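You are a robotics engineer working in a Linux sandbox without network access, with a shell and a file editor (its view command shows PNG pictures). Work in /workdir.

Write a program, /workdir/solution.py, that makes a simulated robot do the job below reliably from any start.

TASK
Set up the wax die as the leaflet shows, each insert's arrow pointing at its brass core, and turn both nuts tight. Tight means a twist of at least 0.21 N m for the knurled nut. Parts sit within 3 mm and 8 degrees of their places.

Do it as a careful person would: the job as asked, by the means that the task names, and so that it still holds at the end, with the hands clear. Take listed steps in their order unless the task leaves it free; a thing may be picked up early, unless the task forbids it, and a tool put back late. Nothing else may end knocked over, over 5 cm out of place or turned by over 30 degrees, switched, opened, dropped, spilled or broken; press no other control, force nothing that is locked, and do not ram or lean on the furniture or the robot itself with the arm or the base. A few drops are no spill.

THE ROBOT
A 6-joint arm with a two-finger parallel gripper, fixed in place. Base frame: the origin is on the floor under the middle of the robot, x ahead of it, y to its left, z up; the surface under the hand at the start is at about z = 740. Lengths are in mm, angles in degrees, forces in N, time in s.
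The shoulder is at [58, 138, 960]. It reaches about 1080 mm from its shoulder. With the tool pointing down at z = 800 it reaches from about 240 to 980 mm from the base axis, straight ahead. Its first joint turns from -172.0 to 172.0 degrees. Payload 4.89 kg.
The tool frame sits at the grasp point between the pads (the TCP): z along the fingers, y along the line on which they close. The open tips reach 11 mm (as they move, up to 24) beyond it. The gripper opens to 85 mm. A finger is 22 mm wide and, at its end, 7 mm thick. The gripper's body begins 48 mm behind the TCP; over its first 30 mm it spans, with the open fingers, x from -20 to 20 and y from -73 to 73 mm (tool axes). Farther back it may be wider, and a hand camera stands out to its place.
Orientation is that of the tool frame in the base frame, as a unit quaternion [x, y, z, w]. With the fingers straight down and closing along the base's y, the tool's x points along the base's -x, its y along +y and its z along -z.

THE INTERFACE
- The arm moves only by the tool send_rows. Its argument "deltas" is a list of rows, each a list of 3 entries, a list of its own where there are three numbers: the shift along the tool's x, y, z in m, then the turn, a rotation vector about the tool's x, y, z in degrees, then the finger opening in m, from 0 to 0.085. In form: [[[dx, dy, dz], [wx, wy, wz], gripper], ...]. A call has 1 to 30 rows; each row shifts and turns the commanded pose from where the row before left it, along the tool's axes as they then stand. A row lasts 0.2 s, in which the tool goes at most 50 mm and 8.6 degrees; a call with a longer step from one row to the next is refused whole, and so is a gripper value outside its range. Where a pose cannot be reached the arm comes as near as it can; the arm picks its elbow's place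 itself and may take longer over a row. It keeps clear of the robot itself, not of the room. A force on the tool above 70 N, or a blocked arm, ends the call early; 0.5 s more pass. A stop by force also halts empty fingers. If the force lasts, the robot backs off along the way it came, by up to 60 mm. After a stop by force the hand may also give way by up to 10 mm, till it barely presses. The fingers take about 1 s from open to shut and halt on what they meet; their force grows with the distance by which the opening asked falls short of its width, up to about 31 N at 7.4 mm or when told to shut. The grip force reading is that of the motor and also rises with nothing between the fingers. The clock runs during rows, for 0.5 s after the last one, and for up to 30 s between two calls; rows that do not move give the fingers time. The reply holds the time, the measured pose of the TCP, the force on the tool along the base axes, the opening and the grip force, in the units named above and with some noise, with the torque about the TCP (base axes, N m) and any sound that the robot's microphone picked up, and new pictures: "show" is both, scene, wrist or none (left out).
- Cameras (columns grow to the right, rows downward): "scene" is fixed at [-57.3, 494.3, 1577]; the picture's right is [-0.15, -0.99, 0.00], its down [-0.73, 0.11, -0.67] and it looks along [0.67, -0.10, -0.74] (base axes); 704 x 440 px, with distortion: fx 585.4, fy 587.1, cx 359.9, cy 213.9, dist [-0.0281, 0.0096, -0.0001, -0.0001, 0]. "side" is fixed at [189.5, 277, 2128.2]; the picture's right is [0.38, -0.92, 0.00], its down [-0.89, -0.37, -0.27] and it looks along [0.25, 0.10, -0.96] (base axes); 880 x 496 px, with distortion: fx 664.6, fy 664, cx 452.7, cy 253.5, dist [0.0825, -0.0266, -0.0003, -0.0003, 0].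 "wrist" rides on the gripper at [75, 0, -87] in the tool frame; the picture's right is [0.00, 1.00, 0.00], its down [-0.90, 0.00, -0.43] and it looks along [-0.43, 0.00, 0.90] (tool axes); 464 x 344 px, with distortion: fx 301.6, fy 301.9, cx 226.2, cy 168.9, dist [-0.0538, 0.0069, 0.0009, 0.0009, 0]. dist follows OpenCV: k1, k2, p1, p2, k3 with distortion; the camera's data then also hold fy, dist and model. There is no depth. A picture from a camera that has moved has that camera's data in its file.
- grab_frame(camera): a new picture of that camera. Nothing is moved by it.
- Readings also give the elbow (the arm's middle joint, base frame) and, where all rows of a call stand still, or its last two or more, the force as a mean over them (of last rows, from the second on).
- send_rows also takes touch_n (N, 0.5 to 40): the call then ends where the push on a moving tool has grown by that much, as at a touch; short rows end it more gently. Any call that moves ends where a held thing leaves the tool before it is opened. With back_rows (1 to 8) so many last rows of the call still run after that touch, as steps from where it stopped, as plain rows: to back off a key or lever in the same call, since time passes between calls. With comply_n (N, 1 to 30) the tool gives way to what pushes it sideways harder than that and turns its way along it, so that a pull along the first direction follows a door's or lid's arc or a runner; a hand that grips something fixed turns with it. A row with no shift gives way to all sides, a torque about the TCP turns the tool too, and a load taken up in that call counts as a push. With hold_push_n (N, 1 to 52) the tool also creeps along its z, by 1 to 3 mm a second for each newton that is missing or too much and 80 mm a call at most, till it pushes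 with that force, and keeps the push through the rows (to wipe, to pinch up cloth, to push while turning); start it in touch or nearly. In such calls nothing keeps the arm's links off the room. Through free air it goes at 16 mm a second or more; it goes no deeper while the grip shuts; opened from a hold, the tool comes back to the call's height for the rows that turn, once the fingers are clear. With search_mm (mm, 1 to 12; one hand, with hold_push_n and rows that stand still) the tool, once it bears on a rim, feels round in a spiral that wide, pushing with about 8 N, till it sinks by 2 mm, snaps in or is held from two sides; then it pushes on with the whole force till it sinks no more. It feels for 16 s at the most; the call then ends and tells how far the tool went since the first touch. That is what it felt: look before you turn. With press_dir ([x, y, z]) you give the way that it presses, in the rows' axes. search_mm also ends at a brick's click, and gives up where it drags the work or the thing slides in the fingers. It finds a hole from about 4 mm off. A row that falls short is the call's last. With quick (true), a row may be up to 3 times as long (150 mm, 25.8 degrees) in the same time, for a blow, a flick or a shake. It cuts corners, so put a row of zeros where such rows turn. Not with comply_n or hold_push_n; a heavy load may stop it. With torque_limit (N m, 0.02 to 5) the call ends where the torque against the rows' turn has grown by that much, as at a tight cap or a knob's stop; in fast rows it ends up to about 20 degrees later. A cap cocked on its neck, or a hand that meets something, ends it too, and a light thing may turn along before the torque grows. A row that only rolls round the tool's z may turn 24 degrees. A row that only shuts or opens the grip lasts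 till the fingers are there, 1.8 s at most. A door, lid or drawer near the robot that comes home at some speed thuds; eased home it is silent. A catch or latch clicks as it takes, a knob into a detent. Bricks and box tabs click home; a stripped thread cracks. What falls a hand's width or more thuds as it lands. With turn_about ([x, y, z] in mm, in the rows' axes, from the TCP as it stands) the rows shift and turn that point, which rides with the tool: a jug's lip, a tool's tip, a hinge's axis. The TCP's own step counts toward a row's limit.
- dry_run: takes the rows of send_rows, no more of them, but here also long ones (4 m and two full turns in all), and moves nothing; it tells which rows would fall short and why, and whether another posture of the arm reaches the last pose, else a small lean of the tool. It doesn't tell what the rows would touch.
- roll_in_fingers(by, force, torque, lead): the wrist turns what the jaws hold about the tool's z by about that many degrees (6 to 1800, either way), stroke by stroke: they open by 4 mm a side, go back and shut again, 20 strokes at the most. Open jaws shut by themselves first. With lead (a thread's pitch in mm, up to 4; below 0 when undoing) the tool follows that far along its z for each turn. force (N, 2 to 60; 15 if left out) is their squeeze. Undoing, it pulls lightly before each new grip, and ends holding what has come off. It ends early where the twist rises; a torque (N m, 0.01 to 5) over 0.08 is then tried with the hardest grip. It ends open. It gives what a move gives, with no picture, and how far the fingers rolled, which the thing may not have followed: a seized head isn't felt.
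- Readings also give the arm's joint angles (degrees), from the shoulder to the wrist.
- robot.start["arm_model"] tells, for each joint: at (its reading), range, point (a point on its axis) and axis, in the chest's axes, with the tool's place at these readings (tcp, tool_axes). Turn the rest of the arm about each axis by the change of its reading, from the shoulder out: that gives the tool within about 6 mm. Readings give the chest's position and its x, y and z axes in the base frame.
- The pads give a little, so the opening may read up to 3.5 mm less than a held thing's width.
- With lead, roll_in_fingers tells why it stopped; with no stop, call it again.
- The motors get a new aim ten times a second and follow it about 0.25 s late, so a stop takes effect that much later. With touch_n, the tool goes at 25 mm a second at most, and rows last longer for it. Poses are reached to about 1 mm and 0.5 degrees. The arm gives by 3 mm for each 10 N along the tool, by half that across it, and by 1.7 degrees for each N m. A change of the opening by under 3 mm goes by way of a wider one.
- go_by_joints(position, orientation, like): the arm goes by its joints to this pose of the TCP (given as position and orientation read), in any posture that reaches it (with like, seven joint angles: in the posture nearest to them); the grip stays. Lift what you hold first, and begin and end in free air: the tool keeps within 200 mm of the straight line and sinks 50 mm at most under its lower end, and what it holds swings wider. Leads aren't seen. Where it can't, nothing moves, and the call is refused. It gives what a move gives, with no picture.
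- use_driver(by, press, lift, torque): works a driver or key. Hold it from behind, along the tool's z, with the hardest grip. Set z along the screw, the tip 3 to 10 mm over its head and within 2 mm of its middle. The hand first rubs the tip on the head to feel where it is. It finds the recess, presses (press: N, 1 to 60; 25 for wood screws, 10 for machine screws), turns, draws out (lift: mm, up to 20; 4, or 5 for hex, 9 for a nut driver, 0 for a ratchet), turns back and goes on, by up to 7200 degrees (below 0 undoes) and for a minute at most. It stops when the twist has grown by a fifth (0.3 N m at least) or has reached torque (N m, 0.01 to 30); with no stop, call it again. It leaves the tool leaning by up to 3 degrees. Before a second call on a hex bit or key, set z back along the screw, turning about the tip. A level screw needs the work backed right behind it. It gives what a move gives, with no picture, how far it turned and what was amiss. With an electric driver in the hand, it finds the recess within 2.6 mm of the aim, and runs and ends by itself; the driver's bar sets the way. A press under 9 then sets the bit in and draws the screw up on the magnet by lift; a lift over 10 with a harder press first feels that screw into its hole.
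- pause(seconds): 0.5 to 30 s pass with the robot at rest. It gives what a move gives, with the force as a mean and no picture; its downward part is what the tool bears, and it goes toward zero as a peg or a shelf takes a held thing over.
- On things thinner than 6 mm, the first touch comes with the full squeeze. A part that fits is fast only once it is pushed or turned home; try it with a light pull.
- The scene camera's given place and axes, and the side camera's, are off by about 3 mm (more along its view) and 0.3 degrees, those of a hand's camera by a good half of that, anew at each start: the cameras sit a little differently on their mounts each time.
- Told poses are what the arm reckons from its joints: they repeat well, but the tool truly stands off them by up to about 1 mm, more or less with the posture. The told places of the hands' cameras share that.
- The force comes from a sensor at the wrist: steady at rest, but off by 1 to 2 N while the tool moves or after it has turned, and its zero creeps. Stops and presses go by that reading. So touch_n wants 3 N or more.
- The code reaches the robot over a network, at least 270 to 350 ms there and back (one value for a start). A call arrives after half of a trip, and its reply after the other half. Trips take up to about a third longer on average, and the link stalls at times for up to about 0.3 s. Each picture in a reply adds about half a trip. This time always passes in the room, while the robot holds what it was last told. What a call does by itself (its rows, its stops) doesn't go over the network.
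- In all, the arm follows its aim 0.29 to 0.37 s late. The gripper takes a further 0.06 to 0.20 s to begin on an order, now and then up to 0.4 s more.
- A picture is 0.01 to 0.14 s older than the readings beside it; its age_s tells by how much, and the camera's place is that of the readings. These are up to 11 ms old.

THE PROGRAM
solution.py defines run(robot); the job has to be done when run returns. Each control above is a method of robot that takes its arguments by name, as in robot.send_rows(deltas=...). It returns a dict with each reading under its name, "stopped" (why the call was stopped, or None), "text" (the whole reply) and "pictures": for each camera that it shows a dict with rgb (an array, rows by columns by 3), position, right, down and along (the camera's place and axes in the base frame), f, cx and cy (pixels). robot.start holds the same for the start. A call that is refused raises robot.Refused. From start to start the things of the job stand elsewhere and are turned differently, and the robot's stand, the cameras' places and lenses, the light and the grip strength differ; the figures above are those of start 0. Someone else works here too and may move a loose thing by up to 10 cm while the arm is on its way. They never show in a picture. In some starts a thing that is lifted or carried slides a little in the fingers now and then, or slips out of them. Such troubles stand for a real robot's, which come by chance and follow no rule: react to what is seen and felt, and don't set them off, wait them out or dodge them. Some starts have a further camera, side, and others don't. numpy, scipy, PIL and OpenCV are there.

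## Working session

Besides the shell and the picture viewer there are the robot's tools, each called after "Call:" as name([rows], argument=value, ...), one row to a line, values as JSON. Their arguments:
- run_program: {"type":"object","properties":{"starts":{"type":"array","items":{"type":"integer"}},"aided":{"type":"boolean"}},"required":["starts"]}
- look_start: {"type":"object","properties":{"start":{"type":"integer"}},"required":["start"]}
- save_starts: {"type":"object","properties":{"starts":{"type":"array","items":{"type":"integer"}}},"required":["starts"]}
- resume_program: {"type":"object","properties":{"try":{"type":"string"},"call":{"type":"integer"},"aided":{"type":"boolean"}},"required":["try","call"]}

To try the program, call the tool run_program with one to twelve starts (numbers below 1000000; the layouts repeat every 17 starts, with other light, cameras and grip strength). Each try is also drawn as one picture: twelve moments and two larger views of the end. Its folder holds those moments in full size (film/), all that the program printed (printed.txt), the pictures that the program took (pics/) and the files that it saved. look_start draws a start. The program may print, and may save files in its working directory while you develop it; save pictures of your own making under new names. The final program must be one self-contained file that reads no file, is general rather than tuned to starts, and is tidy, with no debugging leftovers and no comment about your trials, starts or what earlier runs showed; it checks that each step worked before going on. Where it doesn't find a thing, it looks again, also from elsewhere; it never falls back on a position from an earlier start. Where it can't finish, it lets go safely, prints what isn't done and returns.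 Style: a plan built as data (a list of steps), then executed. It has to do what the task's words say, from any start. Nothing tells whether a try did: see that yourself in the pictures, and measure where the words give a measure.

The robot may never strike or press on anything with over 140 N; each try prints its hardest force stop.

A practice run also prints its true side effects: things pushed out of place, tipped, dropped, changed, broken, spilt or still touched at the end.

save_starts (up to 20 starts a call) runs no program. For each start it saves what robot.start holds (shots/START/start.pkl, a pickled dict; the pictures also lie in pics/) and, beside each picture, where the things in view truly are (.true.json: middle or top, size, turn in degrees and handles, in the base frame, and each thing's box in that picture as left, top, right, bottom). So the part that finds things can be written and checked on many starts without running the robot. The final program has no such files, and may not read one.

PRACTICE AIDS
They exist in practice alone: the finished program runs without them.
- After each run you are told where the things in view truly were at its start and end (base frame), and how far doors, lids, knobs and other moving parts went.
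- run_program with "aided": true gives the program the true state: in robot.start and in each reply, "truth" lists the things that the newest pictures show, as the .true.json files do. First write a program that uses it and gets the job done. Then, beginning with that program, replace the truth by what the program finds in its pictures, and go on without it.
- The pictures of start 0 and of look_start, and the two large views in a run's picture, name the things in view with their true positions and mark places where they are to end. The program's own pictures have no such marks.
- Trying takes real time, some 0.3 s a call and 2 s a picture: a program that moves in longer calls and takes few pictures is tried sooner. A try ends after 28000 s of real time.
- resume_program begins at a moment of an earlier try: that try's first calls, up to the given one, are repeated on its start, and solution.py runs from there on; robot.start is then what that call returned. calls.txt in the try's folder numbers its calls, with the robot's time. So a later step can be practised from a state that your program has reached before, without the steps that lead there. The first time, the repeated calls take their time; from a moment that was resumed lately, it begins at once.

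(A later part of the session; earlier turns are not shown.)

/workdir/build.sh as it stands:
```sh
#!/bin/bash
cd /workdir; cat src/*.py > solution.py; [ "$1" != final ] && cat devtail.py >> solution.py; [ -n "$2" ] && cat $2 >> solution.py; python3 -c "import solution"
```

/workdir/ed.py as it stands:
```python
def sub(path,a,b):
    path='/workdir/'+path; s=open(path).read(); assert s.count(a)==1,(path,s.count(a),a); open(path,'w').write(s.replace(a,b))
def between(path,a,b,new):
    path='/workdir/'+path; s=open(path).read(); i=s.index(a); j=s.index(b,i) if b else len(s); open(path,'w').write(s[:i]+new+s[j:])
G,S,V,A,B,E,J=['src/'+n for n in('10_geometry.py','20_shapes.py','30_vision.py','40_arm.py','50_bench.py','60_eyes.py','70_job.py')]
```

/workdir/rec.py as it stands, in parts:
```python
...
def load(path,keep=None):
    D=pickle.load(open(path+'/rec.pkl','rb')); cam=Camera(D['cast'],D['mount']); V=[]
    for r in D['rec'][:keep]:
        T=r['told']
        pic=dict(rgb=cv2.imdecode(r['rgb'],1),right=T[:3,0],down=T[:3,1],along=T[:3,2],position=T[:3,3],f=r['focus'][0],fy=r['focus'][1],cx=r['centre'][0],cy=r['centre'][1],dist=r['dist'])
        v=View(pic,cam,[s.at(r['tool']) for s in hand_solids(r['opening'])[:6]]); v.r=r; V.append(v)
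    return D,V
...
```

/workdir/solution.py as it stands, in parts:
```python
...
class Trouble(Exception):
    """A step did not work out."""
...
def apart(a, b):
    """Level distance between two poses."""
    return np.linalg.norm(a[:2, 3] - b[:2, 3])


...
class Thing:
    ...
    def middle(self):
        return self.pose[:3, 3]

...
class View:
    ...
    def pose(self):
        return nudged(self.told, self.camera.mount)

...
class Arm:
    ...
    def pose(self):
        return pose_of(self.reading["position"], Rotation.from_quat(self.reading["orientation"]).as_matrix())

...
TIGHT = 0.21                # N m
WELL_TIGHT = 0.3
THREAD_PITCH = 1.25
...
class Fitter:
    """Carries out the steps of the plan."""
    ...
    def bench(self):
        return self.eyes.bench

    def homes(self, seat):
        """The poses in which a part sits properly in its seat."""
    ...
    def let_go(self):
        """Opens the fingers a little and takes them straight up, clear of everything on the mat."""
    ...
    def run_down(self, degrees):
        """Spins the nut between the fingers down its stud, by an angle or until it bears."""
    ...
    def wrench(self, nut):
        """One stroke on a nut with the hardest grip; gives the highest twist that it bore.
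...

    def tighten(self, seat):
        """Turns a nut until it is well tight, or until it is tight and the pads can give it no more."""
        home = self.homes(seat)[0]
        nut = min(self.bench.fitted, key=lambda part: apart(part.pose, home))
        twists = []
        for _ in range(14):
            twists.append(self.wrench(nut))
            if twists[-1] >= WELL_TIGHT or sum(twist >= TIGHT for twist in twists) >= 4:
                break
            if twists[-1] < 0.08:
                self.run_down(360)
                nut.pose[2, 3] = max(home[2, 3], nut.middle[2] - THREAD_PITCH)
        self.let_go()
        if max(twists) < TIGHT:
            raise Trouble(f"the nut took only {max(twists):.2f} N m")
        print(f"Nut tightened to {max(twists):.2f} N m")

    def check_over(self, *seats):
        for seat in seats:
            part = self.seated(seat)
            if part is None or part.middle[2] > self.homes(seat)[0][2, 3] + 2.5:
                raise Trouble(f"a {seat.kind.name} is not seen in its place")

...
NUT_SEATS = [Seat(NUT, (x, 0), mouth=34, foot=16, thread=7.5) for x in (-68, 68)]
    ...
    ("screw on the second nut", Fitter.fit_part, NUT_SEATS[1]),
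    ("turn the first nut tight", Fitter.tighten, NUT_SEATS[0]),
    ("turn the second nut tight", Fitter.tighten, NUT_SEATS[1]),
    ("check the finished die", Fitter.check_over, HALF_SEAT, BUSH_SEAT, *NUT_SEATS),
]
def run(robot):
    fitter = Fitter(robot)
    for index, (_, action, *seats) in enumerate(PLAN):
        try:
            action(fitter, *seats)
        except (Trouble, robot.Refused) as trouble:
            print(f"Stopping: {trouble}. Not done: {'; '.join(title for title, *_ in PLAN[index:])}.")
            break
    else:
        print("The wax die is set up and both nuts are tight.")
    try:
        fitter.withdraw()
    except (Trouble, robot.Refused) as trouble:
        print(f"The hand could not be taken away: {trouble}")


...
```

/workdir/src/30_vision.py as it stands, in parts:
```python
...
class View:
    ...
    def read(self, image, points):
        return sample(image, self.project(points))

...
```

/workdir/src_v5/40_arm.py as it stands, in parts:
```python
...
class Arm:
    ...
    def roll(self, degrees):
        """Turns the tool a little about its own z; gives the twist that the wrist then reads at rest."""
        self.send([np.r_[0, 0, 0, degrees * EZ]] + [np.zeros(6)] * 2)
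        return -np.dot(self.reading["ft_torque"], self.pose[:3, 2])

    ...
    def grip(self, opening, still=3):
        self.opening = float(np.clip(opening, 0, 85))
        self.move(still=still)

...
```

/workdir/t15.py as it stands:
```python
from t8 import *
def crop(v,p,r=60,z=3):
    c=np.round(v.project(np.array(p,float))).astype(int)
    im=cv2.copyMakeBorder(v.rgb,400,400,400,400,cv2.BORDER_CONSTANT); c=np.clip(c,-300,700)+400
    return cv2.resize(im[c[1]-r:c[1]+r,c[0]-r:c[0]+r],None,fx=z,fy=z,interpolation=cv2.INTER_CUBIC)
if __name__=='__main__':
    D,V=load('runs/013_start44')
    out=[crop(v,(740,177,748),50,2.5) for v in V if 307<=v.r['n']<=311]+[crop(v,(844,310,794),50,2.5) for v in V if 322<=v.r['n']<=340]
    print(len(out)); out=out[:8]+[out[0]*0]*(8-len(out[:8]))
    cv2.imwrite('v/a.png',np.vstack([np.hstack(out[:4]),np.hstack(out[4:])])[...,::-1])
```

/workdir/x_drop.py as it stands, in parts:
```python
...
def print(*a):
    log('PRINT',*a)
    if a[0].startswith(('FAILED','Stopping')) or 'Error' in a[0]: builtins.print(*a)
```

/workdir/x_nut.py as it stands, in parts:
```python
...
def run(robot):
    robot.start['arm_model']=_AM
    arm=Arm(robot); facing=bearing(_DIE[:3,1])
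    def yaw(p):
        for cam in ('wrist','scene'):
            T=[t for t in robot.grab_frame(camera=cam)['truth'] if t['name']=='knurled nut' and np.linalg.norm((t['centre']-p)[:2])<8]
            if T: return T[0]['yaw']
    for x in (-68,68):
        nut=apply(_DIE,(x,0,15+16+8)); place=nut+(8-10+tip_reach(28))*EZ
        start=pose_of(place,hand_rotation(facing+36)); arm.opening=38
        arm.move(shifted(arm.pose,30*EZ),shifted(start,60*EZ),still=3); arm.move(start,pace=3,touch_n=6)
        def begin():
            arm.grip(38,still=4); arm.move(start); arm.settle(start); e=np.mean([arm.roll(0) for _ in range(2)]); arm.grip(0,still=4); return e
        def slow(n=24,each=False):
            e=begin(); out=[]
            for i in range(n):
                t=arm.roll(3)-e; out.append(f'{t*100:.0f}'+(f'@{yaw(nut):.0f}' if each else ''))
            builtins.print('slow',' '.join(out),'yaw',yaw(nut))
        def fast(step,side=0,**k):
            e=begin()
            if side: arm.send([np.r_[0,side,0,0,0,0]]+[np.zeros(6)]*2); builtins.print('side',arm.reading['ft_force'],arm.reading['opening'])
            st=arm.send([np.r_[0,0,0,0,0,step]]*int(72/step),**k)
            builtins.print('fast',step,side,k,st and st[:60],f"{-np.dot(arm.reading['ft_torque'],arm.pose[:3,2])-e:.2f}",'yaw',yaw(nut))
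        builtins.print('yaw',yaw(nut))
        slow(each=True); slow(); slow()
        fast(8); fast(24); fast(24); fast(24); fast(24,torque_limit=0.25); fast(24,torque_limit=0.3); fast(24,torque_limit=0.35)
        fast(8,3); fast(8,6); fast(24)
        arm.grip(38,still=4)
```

```bash
cd /workdir && sed -n '/STEP fit the first ring/,/ROUND/p' runs/021_start106/log.txt | cut -c1-200; grep -B8 -A3 "isn't in the fingers" runs/021_start112/log.txt | cut -c1-200; grep -h "^ inspect.*None\|^PRINT No\|^PRINT The .* isn't\|^PRINT Survey" runs/021_*/log.txt; grep -h ^SURVEY runs/021_*/log.txt | sed 's/\[[^]]*\]//g; s/ y-\?[0-9.]*//g; s/ t0\.[0-9]//g' | cut -c1-250
```

```text
STEP fit the first ring core #32 cpu 57
     . #33 t102.5 send {} [609.6, 677.8, 801.8] F [0.34, 1.14, 0.09] M [-0.15, -0.02, 0.01] o 85.1 0.1 
     . #35 t107.2 send {} [627.3, 655.6, 804.0] F [4.04, 0.21, 0.49] M [-0.08, 0.43, 0.07] o 85.1 0.1 
 inspect #36 core[628.  676.1 756.8] t0.1 y-0.0 s0.81 -> core[628.  675.8 756.8] t0.0 y0.0 s0.72 
 pick yaw/lean 50.0 [ 0.  0. -0.] w20 o32 gap19.8 cost0.0 
     . #37 t114.3 send {} [628.5, 675.9, 825.5] F [2.52, -0.51, 0.72] M [0.06, 0.27, 0.04] o 32.5 0.1 
    #39 t116.7 send {'touch_n': 6} [628.2, 675.8, 809.2] F [-1.2, 0.6, 0.1] M [-0.08, -0.17, 0.01] o 31.9 0.0 
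    #40 t119.5 send {'touch_n': 5} [628.5, 676.1, 784.3] F [0.3, -0.2, 0.1] M [0.03, 0.06, 0.0] o 32.5 0.1 
     . #41 t121.9 send {} [628.1, 675.8, 784.3] F [0.34, 0.39, 1.18] M [0.0, 0.06, 0.0] o 19.2 27.0 
     . #42 t123.3 send {} [628.3, 675.6, 789.8] F [0.7, -0.5, -1.0] M [0.06, 0.1, -0.02] o 19.2 27.0 
     . #43 t127.5 send {} [671.6, 481.2, 830.7] F [0.29, -0.11, 0.49] M [-0.03, 0.08, -0.01] o 0.0 20.6 
PRINT Trying again: the ring core isn't in the fingers as it should be
    #44 t128.6 send {} [671.5, 481.2, 830.6] F [0.67, -0.17, 0.93] M [0.04, 0.15, 0.0] o 0.0 19.9 stopped in row 1: the held thing left the tool; the commanded pose is now the measured one
 let go: foot in die [-25.38   0.16  16.06]
     . #45 t130.6 send {} [671.5, 481.2, 830.7] F [0.51, -0.18, 0.6] M [0.03, 0.01, -0.01] o 6.1 0.1 
     . #46 t132.0 send {} [671.2, 481.2, 841.6] F [-0.1, -0.8, -0.8] M [0.11, 0.0, -0.03] o 6.1 0.0 
     . #47 t136.6 send {} [596.0, 691.3, 903.7] F [-2.9, 0.56, 0.15] M [-0.01, -0.32, -0.06] o 85.1 0.0 
     . #49 t139.6 send {} [616.8, 594.1, 903.9] F [-2.53, 0.1, 0.03] M [0.04, -0.21, -0.05] o 85.1 0.1 
     . #51 t142.6 send {} [639.8, 497.4, 903.1] F [-3.05, 0.09, -0.31] M [-0.04, -0.27, -0.06] o 85.1 0.1 
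     . #53 t146.8 send {} [601.8, 650.6, 903.4] F [0.08, -0.62, 0.01] M [0.14, -0.03, 0.0] o 85.1 0.0 
     . #55 t149.8 send {} [623.4, 553.4, 902.7] F [0.27, -0.3, 0.22] M [-0.02, 0.07, 0.0] o 85.1 0.0 
     . #57 t152.8 send {} [646.0, 456.3, 903.2] F [0.45, -0.71, 0.21] M [0.1, 0.11, -0.02] o 85.1 0.0 
     . #59 t157.0 send {} [642.0, 642.8, 902.5] F [2.79, -0.87, 1.05] M [0.03, 0.33, 0.02] o 85.1 0.1 
     . #61 t159.9 send {} [665.3, 546.1, 903.1] F [2.96, -0.69, 0.92] M [0.02, 0.35, 0.02] o 85.1 0.0 
     . #63 t162.9 send {} [686.2, 447.9, 903.0] F [2.19, -0.9, 1.14] M [0.01, 0.21, 0.02] o 85.1 0.1 
ROUND #64 ring core [628. 676. 757.] core[721.7 542.9 756.5] t0.0 y-0.0 s0.73 TRUE []
 inspect #243 nut[1057.5  121.1  747.9] t0.0 y-0.0 s0.88 -> nut[1058.   121.   747.3] t0.1 y-0.0 s0.97 
     . #244 t859.3 send {} [582.1, 270.6, 859.5] F [0.73, 0.11, 0.47] M [-0.02, 0.14, 0.01] o 84.8 0.2 
 pick yaw/lean 30.0 [ 13. -23.   0.] w28 o40 gap0.7 cost15.9 STAGE
     . #246 t878.0 send {} [1054.7, 118.8, 809.4] F [0.85, 0.39, -0.42] M [-0.01, 0.07, 0.01] o 40.5 0.0 
    #248 t880.2 send {'touch_n': 6} [1053.7, 119.0, 793.8] F [0.2, 0.0, -0.4] M [0.01, 0.0, 0.01] o 40.5 0.0 
    #249 t882.8 send {'touch_n': 5} [1053.6, 118.8, 771.1] F [-0.3, -0.4, -0.2] M [0.06, -0.04, 0.01] o 40.5 0.0 
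    #250 t887.0 send {'touch_n': 3} [1053.8, 119.0, 764.6] F [0.0, 0.9, 2.4] M [-0.08, 0.01, -0.04] o 40.5 0.1 
     . #251 t889.8 send {} [1053.4, 118.2, 765.9] F [-1.98, 0.49, 6.13] M [-0.1, 0.15, -0.03] o 0.0 21.6 
PRINT Trying again: the knurled nut isn't in the fingers as it should be
     . #252 t891.7 send {} [1053.4, 118.2, 765.9] F [-2.49, 0.76, 6.87] M [-0.12, 0.15, -0.04] o 0.0 21.6 
 let go: foot in die [352.75  18.68 -30.61]
     . #253 t894.6 send {} [1053.2, 118.2, 766.3] F [0.1, 0.72, 1.79] M [-0.04, 0.14, 0.0] o 6.0 0.0 
SURVEY 46s half s1.00; nut s0.94; nut s0.89; bush s0.87; insert s0.81; dowel s0.80; core s0.77; core s0.74; dowel s0.65; insert s0.60 hints  (0) clutter 13
SURVEY 84s half s0.95; bush s0.95; nut s0.89; insert s0.87; nut s0.85; dowel s0.84; dowel s0.84; core s0.82; core s0.77; insert s0.69 hints  (0) clutter 15
SURVEY 55s half s0.90; nut s0.93; nut s0.92; dowel s0.89; core s0.86; bush s0.85; insert s0.84; core s0.82; dowel s0.81; insert s0.77 hints  (0) clutter 13
SURVEY 46s half s0.97; nut s0.93; nut s0.89; bush s0.89; dowel s0.85; insert s0.84; core s0.83; core s0.82; dowel s0.75; insert s0.60 hints  (0) clutter 13
SURVEY 51s half s0.84; bush s0.94; nut s0.90; dowel s0.86; core s0.81; nut s0.81; dowel s0.81; insert s0.79; core s0.73; insert s0.63 hints  (0) clutter 13
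SURVEY 40s half s0.90; bush s0.85; dowel s0.85; core s0.83; nut s0.81; core s0.75; insert s0.67; dowel s0.66; insert s0.65; nut s0.60 hints  (0) clutter 16
SURVEY 44s half s0.88; nut s0.89; insert s0.86; nut s0.86; insert s0.84; dowel s0.84; core s0.83; core s0.77; bush s0.74; dowel s0.66 hints  (0) clutter 13
SURVEY 140s half s0.95; nut s0.91; nut s0.88; bush s0.87; core s0.82; core s0.81; insert s0.81; dowel s0.80; insert s0.78; dowel t89.9 s0.74 hints  (0) clutter 17
SURVEY 64s half s1.02; nut s0.89; core s0.88; dowel s0.87; nut s0.87; insert s0.85; core s0.80; dowel s0.72; insert s0.71; bush t62.1 s0.64 hints  (0) clutter 13
SURVEY 46s half s0.99; bush s0.92; nut s0.92; insert s0.84; dowel s0.84; core s0.83; dowel s0.83; nut s0.82; core s0.78; insert s0.61 hints  (0) clutter 13
SURVEY 45s half s0.95; bush s0.94; nut s0.88; core s0.82; core s0.79; nut s0.78; dowel s0.76; insert s0.74; dowel s0.71; insert s0.62 hints  (0) clutter 13
SURVEY 48s half s0.95; bush s0.96; nut s0.90; nut s0.87; dowel s0.83; insert s0.80; dowel s0.80; core s0.78; core s0.75; insert s0.62 hints  (0) clutter 13
```

```bash
cd /workdir && grep -A40 "isn't in the fingers" runs/021_start112/log.txt | grep -v '^     \.' | cut -c1-200; cat t19.py; python3 - <<'E'
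import pickle,cv2,numpy as np
D=pickle.load(open('runs/021_start112/rec.pkl','rb'))
ims=[cv2.imdecode(r['rgb'],1)[...,::-1] for r in D['rec'] if 240<=r['n']<=262]
print([r['n'] for r in D['rec'] if 240<=r['n']<=262])
ims=ims[:6]
cv2.imwrite('v/a.png',np.vstack([np.hstack(ims[:3]),np.hstack(ims[3:6])]))
E
```

```text
PRINT Trying again: the knurled nut isn't in the fingers as it should be
 let go: foot in die [352.75  18.68 -30.61]
ROUND #260 knurled nut [1058.  121.  747.] nut[1117.7  108.7  747.7] t0.0 y0.0 s0.92 TRUE []
 seated None 
 inspect #268 nut[1117.7  108.7  747.7] t0.0 y0.0 s0.92 -> nut[1117.5  108.8  748. ] t0.0 y-0.0 s0.90 
 pick yaw/lean 10.0 [  8. -44.   0.] w28 o40 gap0.7 cost24.5 STAGE
    #273 t970.6 send {'touch_n': 6} [1107.8, 107.0, 792.9] F [-0.5, -1.0, 0.0] M [0.1, -0.05, 0.09] o 40.5 0.1 
    #274 t973.1 send {'touch_n': 5} [1107.5, 107.1, 769.4] F [0.4, 0.0, 0.4] M [-0.01, 0.07, 0.01] o 40.5 0.0 
    #275 t977.5 send {'touch_n': 3} [1107.5, 107.2, 763.3] F [1.1, 0.1, 0.0] M [-0.01, -0.05, 0.02] o 40.5 0.7 stopped in row 16: touch
    #280 t994.8 send {'touch_n': 3} [576.3, 262.1, 764.8] F [0.6, -0.3, 0.6] M [0.04, 0.08, 0.08] o 27.2 26.9 stopped in row 25: touch
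 let go: foot in die [ -88.89 -211.73  -30.22]
 inspect #286 nut[583.1 271.8 748. ] t0.0 y40.0 s1.00 -> nut[583. 270. 748.] t0.0 y0.0 s0.94 
 pick yaw/lean 40.0 [-0. -0.  0.] w28 o40 gap4.0 cost0.0 
    #289 t1021.7 send {'touch_n': 6} [582.5, 270.8, 792.2] F [0.1, -0.4, 0.3] M [0.06, 0.0, 0.0] o 40.5 0.1 
    #292 t1027.2 send {'touch_n': 5} [582.6, 270.5, 767.9] F [-0.8, 0.0, 0.4] M [0.01, -0.1, 0.01] o 40.5 0.1 
from t15 import *
def state(B,v): B.fitted=[thing(t) for t in v.r['fitted']]; B.loose=[thing(t) for t in v.r['loose']]
def setup(run):
    D,V=load(run); F,E,B=offline(D,V); B.mat=Mat(V[:16],B.die.middle,B.obstacles()); return D,V,F,E,B
if __name__=='__main__':
  for run,kind,a,b in(('013_start0',UPPER_HALF,203,217),('013_start1',DOWEL,167,179),('013_start1',INSERT,105,111),('013_start44',NUT,290,301)):
    D,V,F,E,B=setup('runs/'+run); vs=[v for v in V if a<=v.r['n']<=b and 'look_round' in v.r['who']]; state(B,vs[0])
    t=time.time(); E.take_stock(vs,[kind]); print(run,len(vs),f'{time.time()-t:.0f}s',[T(t) for t in B.loose if t.kind is kind],[T(t) for t in sorted(E.hints,key=lambda t:-t.score)[:3]],[(t['centre'],t['tilt']) for t in vs[0].r['truth'] if t['name']==kind.name])
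  vs=[v for v in V if 307<=v.r['n']<=311]
  for w in (standing,tumbled): print(T(E.make_out(NUT,np.array([740,177,748.]),vs,[w])))
[241, 243, 245, 247, 256, 258, 260, 262]
```

View /workdir/v/a.png

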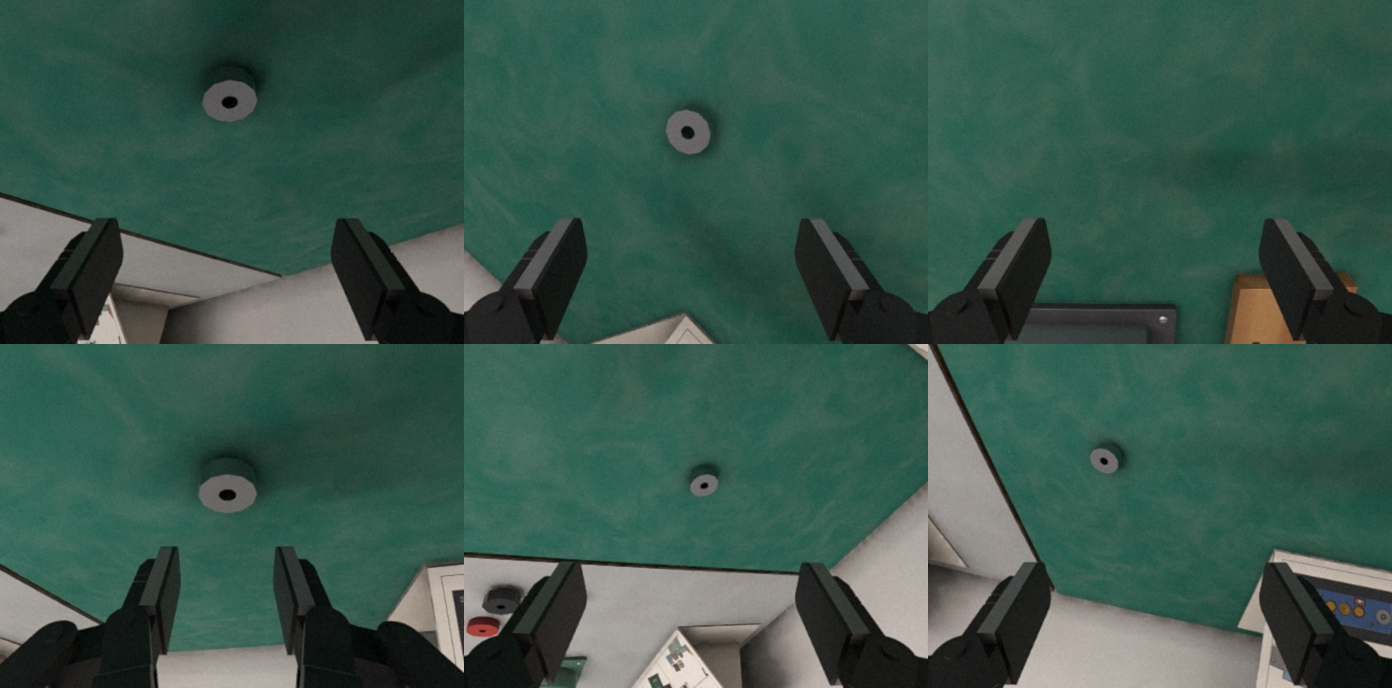

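```bash
cd /workdir && python3 - <<'E'
s=open('x_nut.py').read()
s=s.replace("for x in (-68,68):","for k,x in enumerate((-68,68,-68,68)):").replace("def slow(n=24,each=False):","def slow(n=24,each=False,d=3):").replace("arm.roll(3)-e","arm.roll(d)-e")
i=s.index("        slow(each=True)"); 
s=s[:i]+'''        if k<2: slow(); slow(); slow(); slow()
        else: slow(); slow(each=True,d=-3)
        arm.grip(38,still=4)
'''
open('x_nut2.py','w').write(s)
E
./build.sh dev x_nut2.py
```

```text
(no output)
```

Call:
resume_program(try="021_start110", call=276, aided=true)

```text
start 110: the program ran to its end; ended at 1766 s after 429 calls; force stops 0; side effects: none; picture: runs/023_start110/film.png
truly, at the start (base frame, mm): ring core middle [596.0, 627.0, 757.0], turned -47.0 degrees; guide dowel middle [747.0, 399.0, 764.0], turned -25.0 degrees; head insert middle [527.0, 401.0, 756.0], turned -160.0 degrees; ring core middle [691.0, 540.0, 763.0], turned -42.0 degrees; guide dowel middle [756.0, 434.0, 756.0], turned 65.0 degrees; head insert middle [655.0, 500.0, 762.0], turned 48.0 degrees; upper die half middle [773.0, 130.0, 748.0], turned 0.0 degrees; nozzle bush middle [665.0, 400.0, 749.0], turned 9.0 degrees; knurled nut middle [843.0, 20.0, 748.0], turned -115.0 degrees; knurled nut middle [947.0, 192.0, 748.0], turned 119.0 degrees; cast ribbed ring middle [433.0, 538.0, 744.0], turned -132.0 degrees; cast oval ring middle [404.0, 593.0, 746.0], turned -86.0 degrees
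truly, at the end (base frame, mm): ring core middle [778.0, 304.0, 773.0], turned -42.0 degrees; guide dowel middle [738.0, 366.0, 772.0], turned 60.0 degrees; ring core middle [742.0, 339.0, 773.0], turned -36.0 degrees; guide dowel middle [782.0, 277.0, 772.0], turned -30.0 degrees; head insert middle [730.0, 327.0, 772.0], turned 135.0 degrees; upper die half middle [760.0, 321.0, 778.0], turned -45.0 degrees; nozzle bush middle [760.0, 321.0, 786.0], turned -158.0 degrees; knurled nut middle [808.0, 274.0, 794.0], turned -139.0 degrees; knurled nut middle [712.0, 370.0, 794.0], turned 85.0 degrees; parts block middle [619.0, 500.0, 749.0], turned -42.0 degrees; leaflet middle [865.0, 594.0, 873.0], turned -45.0 degrees
yaw 110.0
slow 4 3 7 9 11 14 6 6 5 11 14 13 24 25 21 20 14 13 9 11 5 -5 21 24 yaw 87.0
slow 5 -3 16 25 22 18 18 16 14 13 7 0 11 20 17 20 19 16 10 8 13 4 5 23 yaw 85.0
slow 9 5 11 15 22 18 19 21 17 12 9 6 3 20 18 25 23 19 19 11 10 5 7 17 yaw 83.0
slow 8 3 2 10 24 24 21 19 21 16 14 11 1 15 23 22 17 15 20 14 16 7 6 8 yaw 82.0
yaw -122.0
slow 7 2 11 10 12 14 23 22 22 15 16 14 15 13 8 2 12 20 20 19 15 21 13 11 yaw -138.0
slow 18 14 10 11 8 6 2 18 27 14 16 13 14 16 11 5 2 13 22 27 19 17 15 17 yaw -140.0
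slow 17 18 17 14 13 6 4 13 21 20 18 21 18 18 15 14 5 12 24 27 22 23 23 16 yaw -141.0
slow 22 18 14 13 10 4 2 -7 16 24 21 18 20 16 12 12 5 4 13 25 22 25 16 22 yaw -143.0
yaw 82.0
slow 10 8 1 9 22 18 22 16 14 9 7 11 3 -1 22 23 22 25 10 17 14 8 4 10 yaw 81.0
slow -6@81 -3@81 -7@81 2@81 -13@82 -20@82 -21@82 -19@82 -15@83 -16@83 -7@83 -12@83 -5@83 -4@83 0@83 -22@83 -25@84 -16@84 -21@84 -13@85 -12@85 -11@85 -9@85 -5@85 yaw 85.0
yaw -142.0
slow 27 25 18 16 13 6 7 4 11 23 20 20 23 16 16 14 6 8 6 19 23 27 17 21 yaw -144.0
slow -25@-143 -22@-143 -16@-143 -14@-143 -15@-142 -11@-142 -8@-142 -5@-142 2@-142 -2@-142 -18@-142 -19@-142 -18@-141 -20@-141 -19@-141 -13@-141 -6@-141 -9@-140 -8@-140 -4@-140 -15@-140 -22@-140 -19@-140 -24@-139 yaw -139.0
```

```bash
cd /workdir && cat > e34.py <<'E'
from ed import *
between(J,'''    def tighten(self, seat):''','''    def check_over(''','''    def turn_tight(self, seat):
        """Turns a nut until it is well tight, or tight and the pads can give it no more; gives the twist."""
        home = self.homes(seat)[0]
        nut = min(self.bench.fitted, key=lambda part: apart(part.pose, home))
        twists = []
        for _ in range(14):
            twists.append(self.wrench(nut))
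            if twists[-1] >= WELL_TIGHT or sum(twist >= TIGHT for twist in twists) >= 4:
                break
            if twists[-1] < 0.08:
                self.run_down(360)
                nut.pose[2, 3] = max(home[2, 3], nut.middle[2] - THREAD_PITCH)
        self.let_go()
        return max(twists)

    def tighten(self, *seats):
        twists = [self.turn_tight(seat) for seat in seats]
        print(f"The nuts took {' and '.join(f'{twist:.2f}' for twist in twists)} N m")
        if min(twists) < TIGHT:
            raise Trouble("the fingers can't turn a nut hard enough")

''')
sub(J,'''    ("turn the first nut tight", Fitter.tighten, NUT_SEATS[0]),
    ("turn the second nut tight", Fitter.tighten, NUT_SEATS[1]),
''','''    ("turn both nuts tight", Fitter.tighten, *NUT_SEATS),
''')
sub(J,'''        except (Trouble, robot.Refused) as trouble:
            print(f"Stopping''','''        except Exception as trouble:    # whatever it is, the hand has to be left safe
            print(f"Stopping''')
E
python3 e34.py; ./build.sh final; awk 'length>120' solution.py; python3 -m pyflakes solution.py 2>&1 | head; python3 - <<'E'
import ast,re,collections
s=open('/workdir/solution.py').read(); t=ast.parse(s)
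names=[n.name for n in ast.walk(t) if isinstance(n,(ast.FunctionDef,ast.ClassDef))]+[x.id for n in t.body if isinstance(n,ast.Assign) for x in ast.walk(n.targets[0]) if isinstance(x,ast.Name)]+[a.asname or a.name for n in t.body if isinstance(n,(ast.Import,ast.ImportFrom)) for a in n.names]
print([n for n in names if len(re.findall(r'\b'+n+r'\b',s))<2])
E
cp solution.py final_v1.py; ./build.sh; df -h /workdir | tail -1
```

```text
python3.13: No module named pyflakes
['run']
/dev/vda        252G  6.1G   76G   8% /
```

Call:
run_program(starts=[114,115,116,117,118,131,132,133,134,135,126,127], aided=false)

```text
start 114: the program ran to its end; ended at 1064 s after 310 calls; force stops 0; side effects: none; picture: runs/024_start114/film.png
truly, at the start (base frame, mm): ring core middle [542.0, 721.0, 757.0], turned -122.0 degrees; guide dowel middle [742.0, 450.0, 756.0], turned -76.0 degrees; head insert middle [397.0, 639.0, 756.0], turned 40.0 degrees; ring core middle [606.0, 540.0, 757.0], turned -57.0 degrees; guide dowel middle [346.0, 372.0, 756.0], turned 83.0 degrees; head insert middle [620.0, 500.0, 756.0], turned 56.0 degrees; upper die half middle [602.0, 167.0, 748.0], turned -152.0 degrees; nozzle bush middle [707.0, 366.0, 760.0], turned -19.0 degrees; knurled nut middle [798.0, 362.0, 748.0], turned -119.0 degrees; knurled nut middle [827.0, 227.0, 748.0], turned -78.0 degrees; parts block middle [481.0, 559.0, 749.0], turned -45.0 degrees
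truly, at the end (base frame, mm): ring core middle [601.0, 410.0, 773.0], turned -127.0 degrees; guide dowel middle [641.0, 348.0, 772.0], turned 180.0 degrees; head insert middle [649.0, 388.0, 772.0], turned -45.0 degrees; ring core middle [637.0, 375.0, 773.0], turned -72.0 degrees; guide dowel middle [597.0, 437.0, 772.0], turned 158.0 degrees; head insert middle [588.0, 397.0, 772.0], turned 135.0 degrees; upper die half middle [619.0, 393.0, 778.0], turned -45.0 degrees; nozzle bush middle [619.0, 393.0, 786.0], turned -74.0 degrees; knurled nut middle [667.0, 344.0, 794.0], turned -157.0 degrees; knurled nut middle [571.0, 441.0, 794.0], turned -112.0 degrees; parts block middle [481.0, 559.0, 749.0], turned -45.0 degrees
The nuts took 0.31 and 0.44 N m
The wax die is set up and both nuts are tight.
real 1381 cpu 120

start 115: the program ran to its end; ended at 1269 s after 362 calls; force stops 0; side effects: none; picture: runs/024_start115/film.png
truly, at the start (base frame, mm): ring core middle [623.0, 668.0, 763.0], turned -45.0 degrees; guide dowel middle [740.0, 610.0, 756.0], turned -16.0 degrees; head insert middle [504.0, 645.0, 756.0], turned 144.0 degrees; ring core middle [745.0, 547.0, 757.0], turned 70.0 degrees; guide dowel middle [526.0, 461.0, 756.0], turned 71.0 degrees; head insert middle [608.0, 338.0, 756.0], turned 122.0 degrees; upper die half middle [851.0, 462.0, 748.0], turned 142.0 degrees; nozzle bush middle [558.0, 695.0, 752.0], turned -97.0 degrees; knurled nut middle [819.0, 226.0, 748.0], turned -132.0 degrees; knurled nut middle [984.0, 298.0, 748.0], turned -119.0 degrees; cast ribbed ring middle [398.0, 644.0, 744.0], turned -132.0 degrees; cast oval ring middle [369.0, 699.0, 746.0], turned -86.0 degrees; cast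 signet ring middle [441.0, 686.0, 743.0], turned 14.0 degrees; broken ring middle [358.0, 770.0, 744.0], turned 148.0 degrees; broken ring middle [412.0, 742.0, 744.0], turned 143.0 degrees; cast oval ring middle [482.0, 726.0, 746.0], turned -123.0 degrees
truly, at the end (base frame, mm): ring core middle [707.0, 446.0, 773.0], turned -50.0 degrees; guide dowel middle [747.0, 383.0, 772.0], turned 71.0 degrees; head insert middle [756.0, 423.0, 772.0], turned -45.0 degrees; ring core middle [742.0, 410.0, 773.0], turned 75.0 degrees; guide dowel middle [703.0, 472.0, 772.0], turned -24.0 degrees; head insert middle [694.0, 433.0, 772.0], turned 134.0 degrees; upper die half middle [725.0, 428.0, 778.0], turned -45.0 degrees; nozzle bush middle [725.0, 428.0, 786.0], turned -12.0 degrees; knurled nut middle [677.0, 476.0, 794.0], turned -155.0 degrees; knurled nut middle [773.0, 380.0, 794.0], turned -143.0 degrees; parts block middle [587.0, 594.0, 749.0], turned -45.0 degrees
The nuts took 0.30 and 0.30 N m
The wax die is set up and both nuts are tight.
real 1704 cpu 192

start 116: the program ran to its end; ended at 1458 s after 548 calls; force stops 0; side effects: none; picture: runs/024_start116/film.png
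truly, at the start (base frame, mm): ring core middle [446.0, 633.0, 763.0], turned -45.0 degrees; guide dowel middle [282.0, 395.0, 756.0], turned -127.0 degrees; head insert middle [375.0, 615.0, 756.0], turned -91.0 degrees; ring core middle [613.0, 515.0, 757.0], turned 155.0 degrees; guide dowel middle [501.0, 692.0, 756.0], turned -150.0 degrees; head insert middle [443.0, 381.0, 756.0], turned -35.0 degrees; upper die half middle [736.0, 280.0, 748.0], turned 30.0 degrees; nozzle bush middle [570.0, 467.0, 752.0], turned -98.0 degrees; knurled nut middle [741.0, 81.0, 748.0], turned 120.0 degrees; knurled nut middle [617.0, 135.0, 748.0], turned -96.0 degrees; parts block middle [410.0, 559.0, 749.0], turned -45.0 degrees; leaflet middle [746.0, 572.0, 873.0], turned -46.0 degrees
truly, at the end (base frame, mm): ring core middle [530.0, 410.0, 773.0], turned -35.0 degrees; guide dowel middle [526.0, 437.0, 772.0], turned -52.0 degrees; head insert middle [578.0, 388.0, 772.0], turned -45.0 degrees; ring core middle [565.0, 375.0, 773.0], turned 166.0 degrees; guide dowel middle [570.0, 348.0, 772.0], turned -58.0 degrees; head insert middle [517.0, 397.0, 772.0], turned 135.0 degrees; upper die half middle [547.0, 393.0, 778.0], turned -45.0 degrees; nozzle bush middle [547.0, 393.0, 786.0], turned -172.0 degrees; knurled nut middle [500.0, 441.0, 794.0], turned 83.0 degrees; knurled nut middle [596.0, 344.0, 794.0], turned -125.0 degrees; parts block middle [410.0, 559.0, 749.0], turned -45.0 degrees
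The nuts took 0.29 and 0.29 N m
The wax die is set up and both nuts are tight.
real 2095 cpu 127

start 117: the program ran to its end; ended at 1448 s after 419 calls; force stops 0; side effects: none; picture: runs/024_start117/film.png
truly, at the start (base frame, mm): ring core middle [781.0, 665.0, 757.0], turned 110.0 degrees; guide dowel middle [476.0, 666.0, 756.0], turned 148.0 degrees; head insert middle [727.0, 759.0, 756.0], turned 41.0 degrees; ring core middle [724.0, 608.0, 757.0], turned 101.0 degrees; guide dowel middle [525.0, 446.0, 756.0], turned 164.0 degrees; head insert middle [639.0, 624.0, 762.0], turned 45.0 degrees; upper die half middle [598.0, 387.0, 748.0], turned -116.0 degrees; nozzle bush middle [839.0, 452.0, 760.0], turned 51.0 degrees; knurled nut middle [893.0, 307.0, 748.0], turned -91.0 degrees; knurled nut middle [925.0, 262.0, 748.0], turned -165.0 degrees
truly, at the end (base frame, mm): ring core middle [778.0, 446.0, 773.0], turned 115.0 degrees; guide dowel middle [782.0, 419.0, 772.0], turned -137.0 degrees; head insert middle [791.0, 459.0, 772.0], turned -45.0 degrees; ring core middle [743.0, 481.0, 773.0], turned 112.0 degrees; guide dowel middle [738.0, 508.0, 772.0], turned -121.0 degrees; head insert middle [729.0, 468.0, 772.0], turned 134.0 degrees; upper die half middle [760.0, 464.0, 778.0], turned 135.0 degrees; nozzle bush middle [760.0, 464.0, 786.0], turned -14.0 degrees; knurled nut middle [808.0, 415.0, 794.0], turned -116.0 degrees; knurled nut middle [712.0, 511.0, 794.0], turned 173.0 degrees; parts block middle [603.0, 626.0, 749.0], turned -45.0 degrees
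Trying again: a move stopped in row 8: the held thing left the tool
Trying again: the ring core has moved
The ring core isn't where it was; looking round
Trying again: a move stopped in row 7: the held thing left the tool
The nuts took 0.30 and 0.31 N m
The wax die is set up and both nuts are tight.
real 1810 cpu 213

start 118: the program ran to its end; ended at 1237 s after 350 calls; force stops 0; side effects: none; picture: runs/024_start118/film.png
truly, at the start (base frame, mm): ring core middle [729.0, 691.0, 757.0], turned 40.0 degrees; guide dowel middle [477.0, 531.0, 756.0], turned 38.0 degrees; head insert middle [579.0, 615.0, 756.0], turned -140.0 degrees; ring core middle [699.0, 540.0, 763.0], turned -43.0 degrees; guide dowel middle [749.0, 462.0, 756.0], turned 142.0 degrees; head insert middle [662.0, 501.0, 762.0], turned 47.0 degrees; upper die half middle [907.0, 207.0, 748.0], turned 38.0 degrees; nozzle bush middle [822.0, 245.0, 760.0], turned 41.0 degrees; knurled nut middle [946.0, 38.0, 748.0], turned -83.0 degrees; knurled nut middle [1021.0, 213.0, 748.0], turned -149.0 degrees; cast ribbed ring middle [433.0, 538.0, 744.0], turned -132.0 degrees; cast oval ring middle [404.0, 593.0, 746.0], turned -86.0 degrees; cast signet ring middle [476.0, 580.0, 743.0], turned 14.0 degrees; parts block middle [625.0, 502.0, 749.0], turned -43.0 degrees
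truly, at the end (base frame, mm): ring core middle [778.0, 304.0, 773.0], turned 64.0 degrees; guide dowel middle [782.0, 277.0, 772.0], turned 113.0 degrees; head insert middle [791.0, 317.0, 772.0], turned -45.0 degrees; ring core middle [742.0, 340.0, 773.0], turned -38.0 degrees; guide dowel middle [738.0, 366.0, 772.0], turned -143.0 degrees; head insert middle [730.0, 327.0, 772.0], turned 135.0 degrees; upper die half middle [760.0, 321.0, 778.0], turned 135.0 degrees; nozzle bush middle [760.0, 321.0, 786.0], turned -114.0 degrees; knurled nut middle [712.0, 370.0, 794.0], turned -108.0 degrees; knurled nut middle [808.0, 274.0, 794.0], turned -152.0 degrees; parts block middle [625.0, 502.0, 749.0], turned -43.0 degrees
The nuts took 0.35 and 0.31 N m
The wax die is set up and both nuts are tight.
real 1615 cpu 197

start 131: the program ran to its end; ended at 1149 s after 352 calls; force stops 0; side effects: none; picture: runs/024_start131/film.png
truly, at the start (base frame, mm): ring core middle [542.0, 721.0, 757.0], turned -122.0 degrees; guide dowel middle [742.0, 450.0, 756.0], turned -76.0 degrees; head insert middle [397.0, 639.0, 756.0], turned 40.0 degrees; ring core middle [606.0, 540.0, 757.0], turned -57.0 degrees; guide dowel middle [346.0, 372.0, 756.0], turned 83.0 degrees; head insert middle [620.0, 500.0, 756.0], turned 56.0 degrees; upper die half middle [602.0, 167.0, 748.0], turned -152.0 degrees; nozzle bush middle [707.0, 366.0, 760.0], turned -19.0 degrees; knurled nut middle [798.0, 362.0, 748.0], turned -119.0 degrees; knurled nut middle [827.0, 227.0, 748.0], turned -78.0 degrees
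truly, at the end (base frame, mm): ring core middle [601.0, 410.0, 773.0], turned -118.0 degrees; guide dowel middle [597.0, 437.0, 772.0], turned 8.0 degrees; head insert middle [649.0, 387.0, 772.0], turned -46.0 degrees; ring core middle [636.0, 375.0, 773.0], turned -72.0 degrees; guide dowel middle [640.0, 348.0, 772.0], turned 168.0 degrees; head insert middle [588.0, 397.0, 772.0], turned 135.0 degrees; upper die half middle [618.0, 392.0, 778.0], turned -45.0 degrees; nozzle bush middle [619.0, 393.0, 786.0], turned -84.0 degrees; knurled nut middle [571.0, 441.0, 794.0], turned -152.0 degrees; knurled nut middle [667.0, 344.0, 794.0], turned -115.0 degrees; parts block middle [481.0, 559.0, 749.0], turned -45.0 degrees
The nuts took 0.30 and 0.30 N m
The wax die is set up and both nuts are tight.
real 1457 cpu 118

start 132: the program ran to its end; ended at 1449 s after 400 calls; force stops 0; side effects: none; picture: runs/024_start132/film.png
truly, at the start (base frame, mm): ring core middle [623.0, 668.0, 763.0], turned -45.0 degrees; guide dowel middle [740.0, 610.0, 756.0], turned -16.0 degrees; head insert middle [504.0, 645.0, 756.0], turned 144.0 degrees; ring core middle [745.0, 547.0, 757.0], turned 70.0 degrees; guide dowel middle [526.0, 461.0, 756.0], turned 71.0 degrees; head insert middle [608.0, 338.0, 756.0], turned 122.0 degrees; upper die half middle [851.0, 462.0, 748.0], turned 142.0 degrees; nozzle bush middle [558.0, 695.0, 752.0], turned -97.0 degrees; knurled nut middle [819.0, 226.0, 748.0], turned -132.0 degrees; knurled nut middle [984.0, 298.0, 748.0], turned -119.0 degrees
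truly, at the end (base frame, mm): ring core middle [707.0, 446.0, 773.0], turned -50.0 degrees; guide dowel middle [747.0, 383.0, 772.0], turned 60.0 degrees; head insert middle [756.0, 423.0, 772.0], turned -45.0 degrees; ring core middle [743.0, 410.0, 773.0], turned -4.0 degrees; guide dowel middle [703.0, 473.0, 772.0], turned -34.0 degrees; head insert middle [695.0, 433.0, 772.0], turned 135.0 degrees; upper die half middle [725.0, 428.0, 778.0], turned 135.0 degrees; nozzle bush middle [725.0, 428.0, 786.0], turned -162.0 degrees; knurled nut middle [677.0, 476.0, 794.0], turned -155.0 degrees; knurled nut middle [773.0, 380.0, 794.0], turned -151.0 degrees; parts block middle [587.0, 594.0, 749.0], turned -45.0 degrees
Trying again: a move stopped in row 12: the held thing left the tool
The nuts took 0.33 and 0.31 N m
The wax die is set up and both nuts are tight.
real 1825 cpu 240

start 133: the program ran to its end; ended at 1608 s after 610 calls; force stops 0; side effects: none; picture: runs/024_start133/film.png
truly, at the start (base frame, mm): ring core middle [446.0, 633.0, 763.0], turned -45.0 degrees; guide dowel middle [282.0, 395.0, 756.0], turned -127.0 degrees; head insert middle [375.0, 615.0, 756.0], turned -91.0 degrees; ring core middle [613.0, 515.0, 757.0], turned 155.0 degrees; guide dowel middle [501.0, 692.0, 756.0], turned -150.0 degrees; head insert middle [443.0, 381.0, 756.0], turned -35.0 degrees; upper die half middle [736.0, 280.0, 748.0], turned 30.0 degrees; nozzle bush middle [570.0, 467.0, 752.0], turned -98.0 degrees; knurled nut middle [741.0, 81.0, 748.0], turned 120.0 degrees; knurled nut middle [617.0, 135.0, 748.0], turned -96.0 degrees
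truly, at the end (base frame, mm): ring core middle [530.0, 410.0, 773.0], turned -50.0 degrees; guide dowel middle [526.0, 437.0, 772.0], turned -52.0 degrees; head insert middle [579.0, 388.0, 772.0], turned -45.0 degrees; ring core middle [566.0, 375.0, 773.0], turned 150.0 degrees; guide dowel middle [570.0, 348.0, 772.0], turned -65.0 degrees; head insert middle [518.0, 397.0, 772.0], turned 136.0 degrees; upper die half middle [549.0, 392.0, 778.0], turned -45.0 degrees; nozzle bush middle [549.0, 393.0, 786.0], turned -173.0 degrees; knurled nut middle [500.0, 441.0, 794.0], turned 93.0 degrees; knurled nut middle [596.0, 344.0, 794.0], turned -133.0 degrees; parts block middle [410.0, 559.0, 749.0], turned -45.0 degrees
Trying again: the upper die half has moved
The upper die half isn't where it was; looking round
The nuts took 0.26 and 0.23 N m
The wax die is set up and both nuts are tight.
real 2061 cpu 113

start 134: the program ran to its end; ended at 1465 s after 447 calls; force stops 0; side effects: none; picture: runs/024_start134/film.png
truly, at the start (base frame, mm): ring core middle [781.0, 665.0, 757.0], turned 110.0 degrees; guide dowel middle [476.0, 666.0, 756.0], turned 148.0 degrees; head insert middle [727.0, 759.0, 756.0], turned 41.0 degrees; ring core middle [724.0, 608.0, 757.0], turned 101.0 degrees; guide dowel middle [525.0, 446.0, 756.0], turned 164.0 degrees; head insert middle [639.0, 624.0, 762.0], turned 45.0 degrees; upper die half middle [598.0, 387.0, 748.0], turned -116.0 degrees; nozzle bush middle [839.0, 452.0, 760.0], turned 51.0 degrees; knurled nut middle [893.0, 307.0, 748.0], turned -91.0 degrees; knurled nut middle [925.0, 262.0, 748.0], turned -165.0 degrees; cast ribbed ring middle [433.0, 679.0, 744.0], turned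 -132.0 degrees; cast oval ring middle [404.0, 734.0, 746.0], turned -86.0 degrees
truly, at the end (base frame, mm): ring core middle [743.0, 481.0, 773.0], turned 155.0 degrees; guide dowel middle [782.0, 419.0, 772.0], turned -137.0 degrees; head insert middle [791.0, 459.0, 772.0], turned -45.0 degrees; ring core middle [778.0, 445.0, 773.0], turned 97.0 degrees; guide dowel middle [738.0, 508.0, 772.0], turned -122.0 degrees; head insert middle [730.0, 468.0, 772.0], turned 135.0 degrees; upper die half middle [761.0, 463.0, 778.0], turned 135.0 degrees; nozzle bush middle [761.0, 463.0, 786.0], turned 146.0 degrees; knurled nut middle [808.0, 415.0, 794.0], turned -129.0 degrees; knurled nut middle [712.0, 511.0, 794.0], turned 169.0 degrees; parts block middle [603.0, 626.0, 749.0], turned -45.0 degrees
The ring core isn't where it was; looking round
The nuts took 0.31 and 0.33 N m
The wax die is set up and both nuts are tight.
real 1954 cpu 217

start 135: the program ran to its end; ended at 1742 s after 584 calls; force stops 0; side effects: none; picture: runs/024_start135/film.png
truly, at the start (base frame, mm): ring core middle [729.0, 691.0, 757.0], turned 40.0 degrees; guide dowel middle [477.0, 531.0, 756.0], turned 38.0 degrees; head insert middle [579.0, 615.0, 756.0], turned -140.0 degrees; ring core middle [699.0, 540.0, 763.0], turned -43.0 degrees; guide dowel middle [749.0, 462.0, 756.0], turned 142.0 degrees; head insert middle [662.0, 501.0, 762.0], turned 47.0 degrees; upper die half middle [907.0, 207.0, 748.0], turned 38.0 degrees; nozzle bush middle [822.0, 245.0, 760.0], turned 41.0 degrees; knurled nut middle [946.0, 38.0, 748.0], turned -83.0 degrees; knurled nut middle [1021.0, 213.0, 748.0], turned -149.0 degrees
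truly, at the end (base frame, mm): ring core middle [778.0, 304.0, 773.0], turned 64.0 degrees; guide dowel middle [782.0, 277.0, 772.0], turned 116.0 degrees; head insert middle [791.0, 317.0, 772.0], turned -45.0 degrees; ring core middle [743.0, 340.0, 773.0], turned -39.0 degrees; guide dowel middle [739.0, 366.0, 772.0], turned 47.0 degrees; head insert middle [730.0, 327.0, 772.0], turned 135.0 degrees; upper die half middle [761.0, 322.0, 778.0], turned -45.0 degrees; nozzle bush middle [761.0, 322.0, 786.0], turned -114.0 degrees; knurled nut middle [712.0, 370.0, 794.0], turned -113.0 degrees; knurled nut middle [808.0, 274.0, 794.0], turned -155.0 degrees; parts block middle [625.0, 502.0, 749.0], turned -43.0 degrees
Trying again: a move stopped in row 8: the held thing left the tool
Trying again: a move stopped in row 12: the held thing left the tool
Trying again: a move stopped in row 8: the held thing left the tool
The nuts took 0.31 and 0.33 N m
The wax die is set up and both nuts are tight.
real 2061 cpu 197

start 126: the program ran to its end; ended at 1638 s after 590 calls; force stops 0; side effects: none; picture: runs/024_start126/film.png
truly, at the start (base frame, mm): ring core middle [559.0, 537.0, 757.0], turned 63.0 degrees; guide dowel middle [579.0, 524.0, 744.0], turned -17.0 degrees; head insert middle [558.0, 615.0, 756.0], turned -152.0 degrees; ring core middle [597.0, 591.0, 757.0], turned 127.0 degrees; guide dowel middle [562.0, 478.0, 764.0], turned 18.0 degrees; head insert middle [425.0, 515.0, 762.0], turned 44.0 degrees; upper die half middle [491.0, 249.0, 748.0], turned -3.0 degrees; nozzle bush middle [518.0, 687.0, 752.0], turned 44.0 degrees; knurled nut middle [760.0, 203.0, 748.0], turned -86.0 degrees; knurled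 nut middle [916.0, 292.0, 748.0], turned 39.0 degrees
truly, at the end (base frame, mm): ring core middle [637.0, 375.0, 773.0], turned 58.0 degrees; guide dowel middle [641.0, 348.0, 772.0], turned 37.0 degrees; head insert middle [649.0, 387.0, 772.0], turned -45.0 degrees; ring core middle [601.0, 410.0, 773.0], turned 151.0 degrees; guide dowel middle [597.0, 437.0, 772.0], turned -167.0 degrees; head insert middle [588.0, 397.0, 772.0], turned 135.0 degrees; upper die half middle [619.0, 392.0, 778.0], turned -45.0 degrees; nozzle bush middle [619.0, 393.0, 786.0], turned -21.0 degrees; knurled nut middle [667.0, 344.0, 794.0], turned -115.0 degrees; knurled nut middle [571.0, 441.0, 794.0], turned 12.0 degrees; parts block middle [389.0, 518.0, 749.0], turned -46.0 degrees
The nuts took 0.26 and 0.24 N m
The wax die is set up and both nuts are tight.
real 2228 cpu 192

start 127: the program ran to its end; ended at 1210 s after 340 calls; force stops 0; side effects: none; picture: runs/024_start127/film.png
truly, at the start (base frame, mm): ring core middle [596.0, 627.0, 757.0], turned -47.0 degrees; guide dowel middle [747.0, 399.0, 764.0], turned -25.0 degrees; head insert middle [527.0, 401.0, 756.0], turned -160.0 degrees; ring core middle [691.0, 540.0, 763.0], turned -42.0 degrees; guide dowel middle [756.0, 434.0, 756.0], turned 65.0 degrees; head insert middle [655.0, 500.0, 762.0], turned 48.0 degrees; upper die half middle [773.0, 130.0, 748.0], turned 0.0 degrees; nozzle bush middle [665.0, 400.0, 749.0], turned 9.0 degrees; knurled nut middle [843.0, 20.0, 748.0], turned -115.0 degrees; knurled nut middle [947.0, 192.0, 748.0], turned 119.0 degrees
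truly, at the end (base frame, mm): ring core middle [777.0, 304.0, 773.0], turned -52.0 degrees; guide dowel middle [738.0, 366.0, 772.0], turned 59.0 degrees; head insert middle [790.0, 317.0, 772.0], turned -45.0 degrees; ring core middle [742.0, 340.0, 773.0], turned -34.0 degrees; guide dowel middle [782.0, 277.0, 772.0], turned 149.0 degrees; head insert middle [729.0, 327.0, 772.0], turned 135.0 degrees; upper die half middle [759.0, 322.0, 778.0], turned -45.0 degrees; nozzle bush middle [759.0, 321.0, 786.0], turned -158.0 degrees; knurled nut middle [712.0, 370.0, 794.0], turned -138.0 degrees; knurled nut middle [808.0, 274.0, 794.0], turned 94.0 degrees; parts block middle [619.0, 500.0, 749.0], turned -42.0 degrees
The nuts took 0.31 and 0.31 N m
The wax die is set up and both nuts are tight.
real 1694 cpu 170
```

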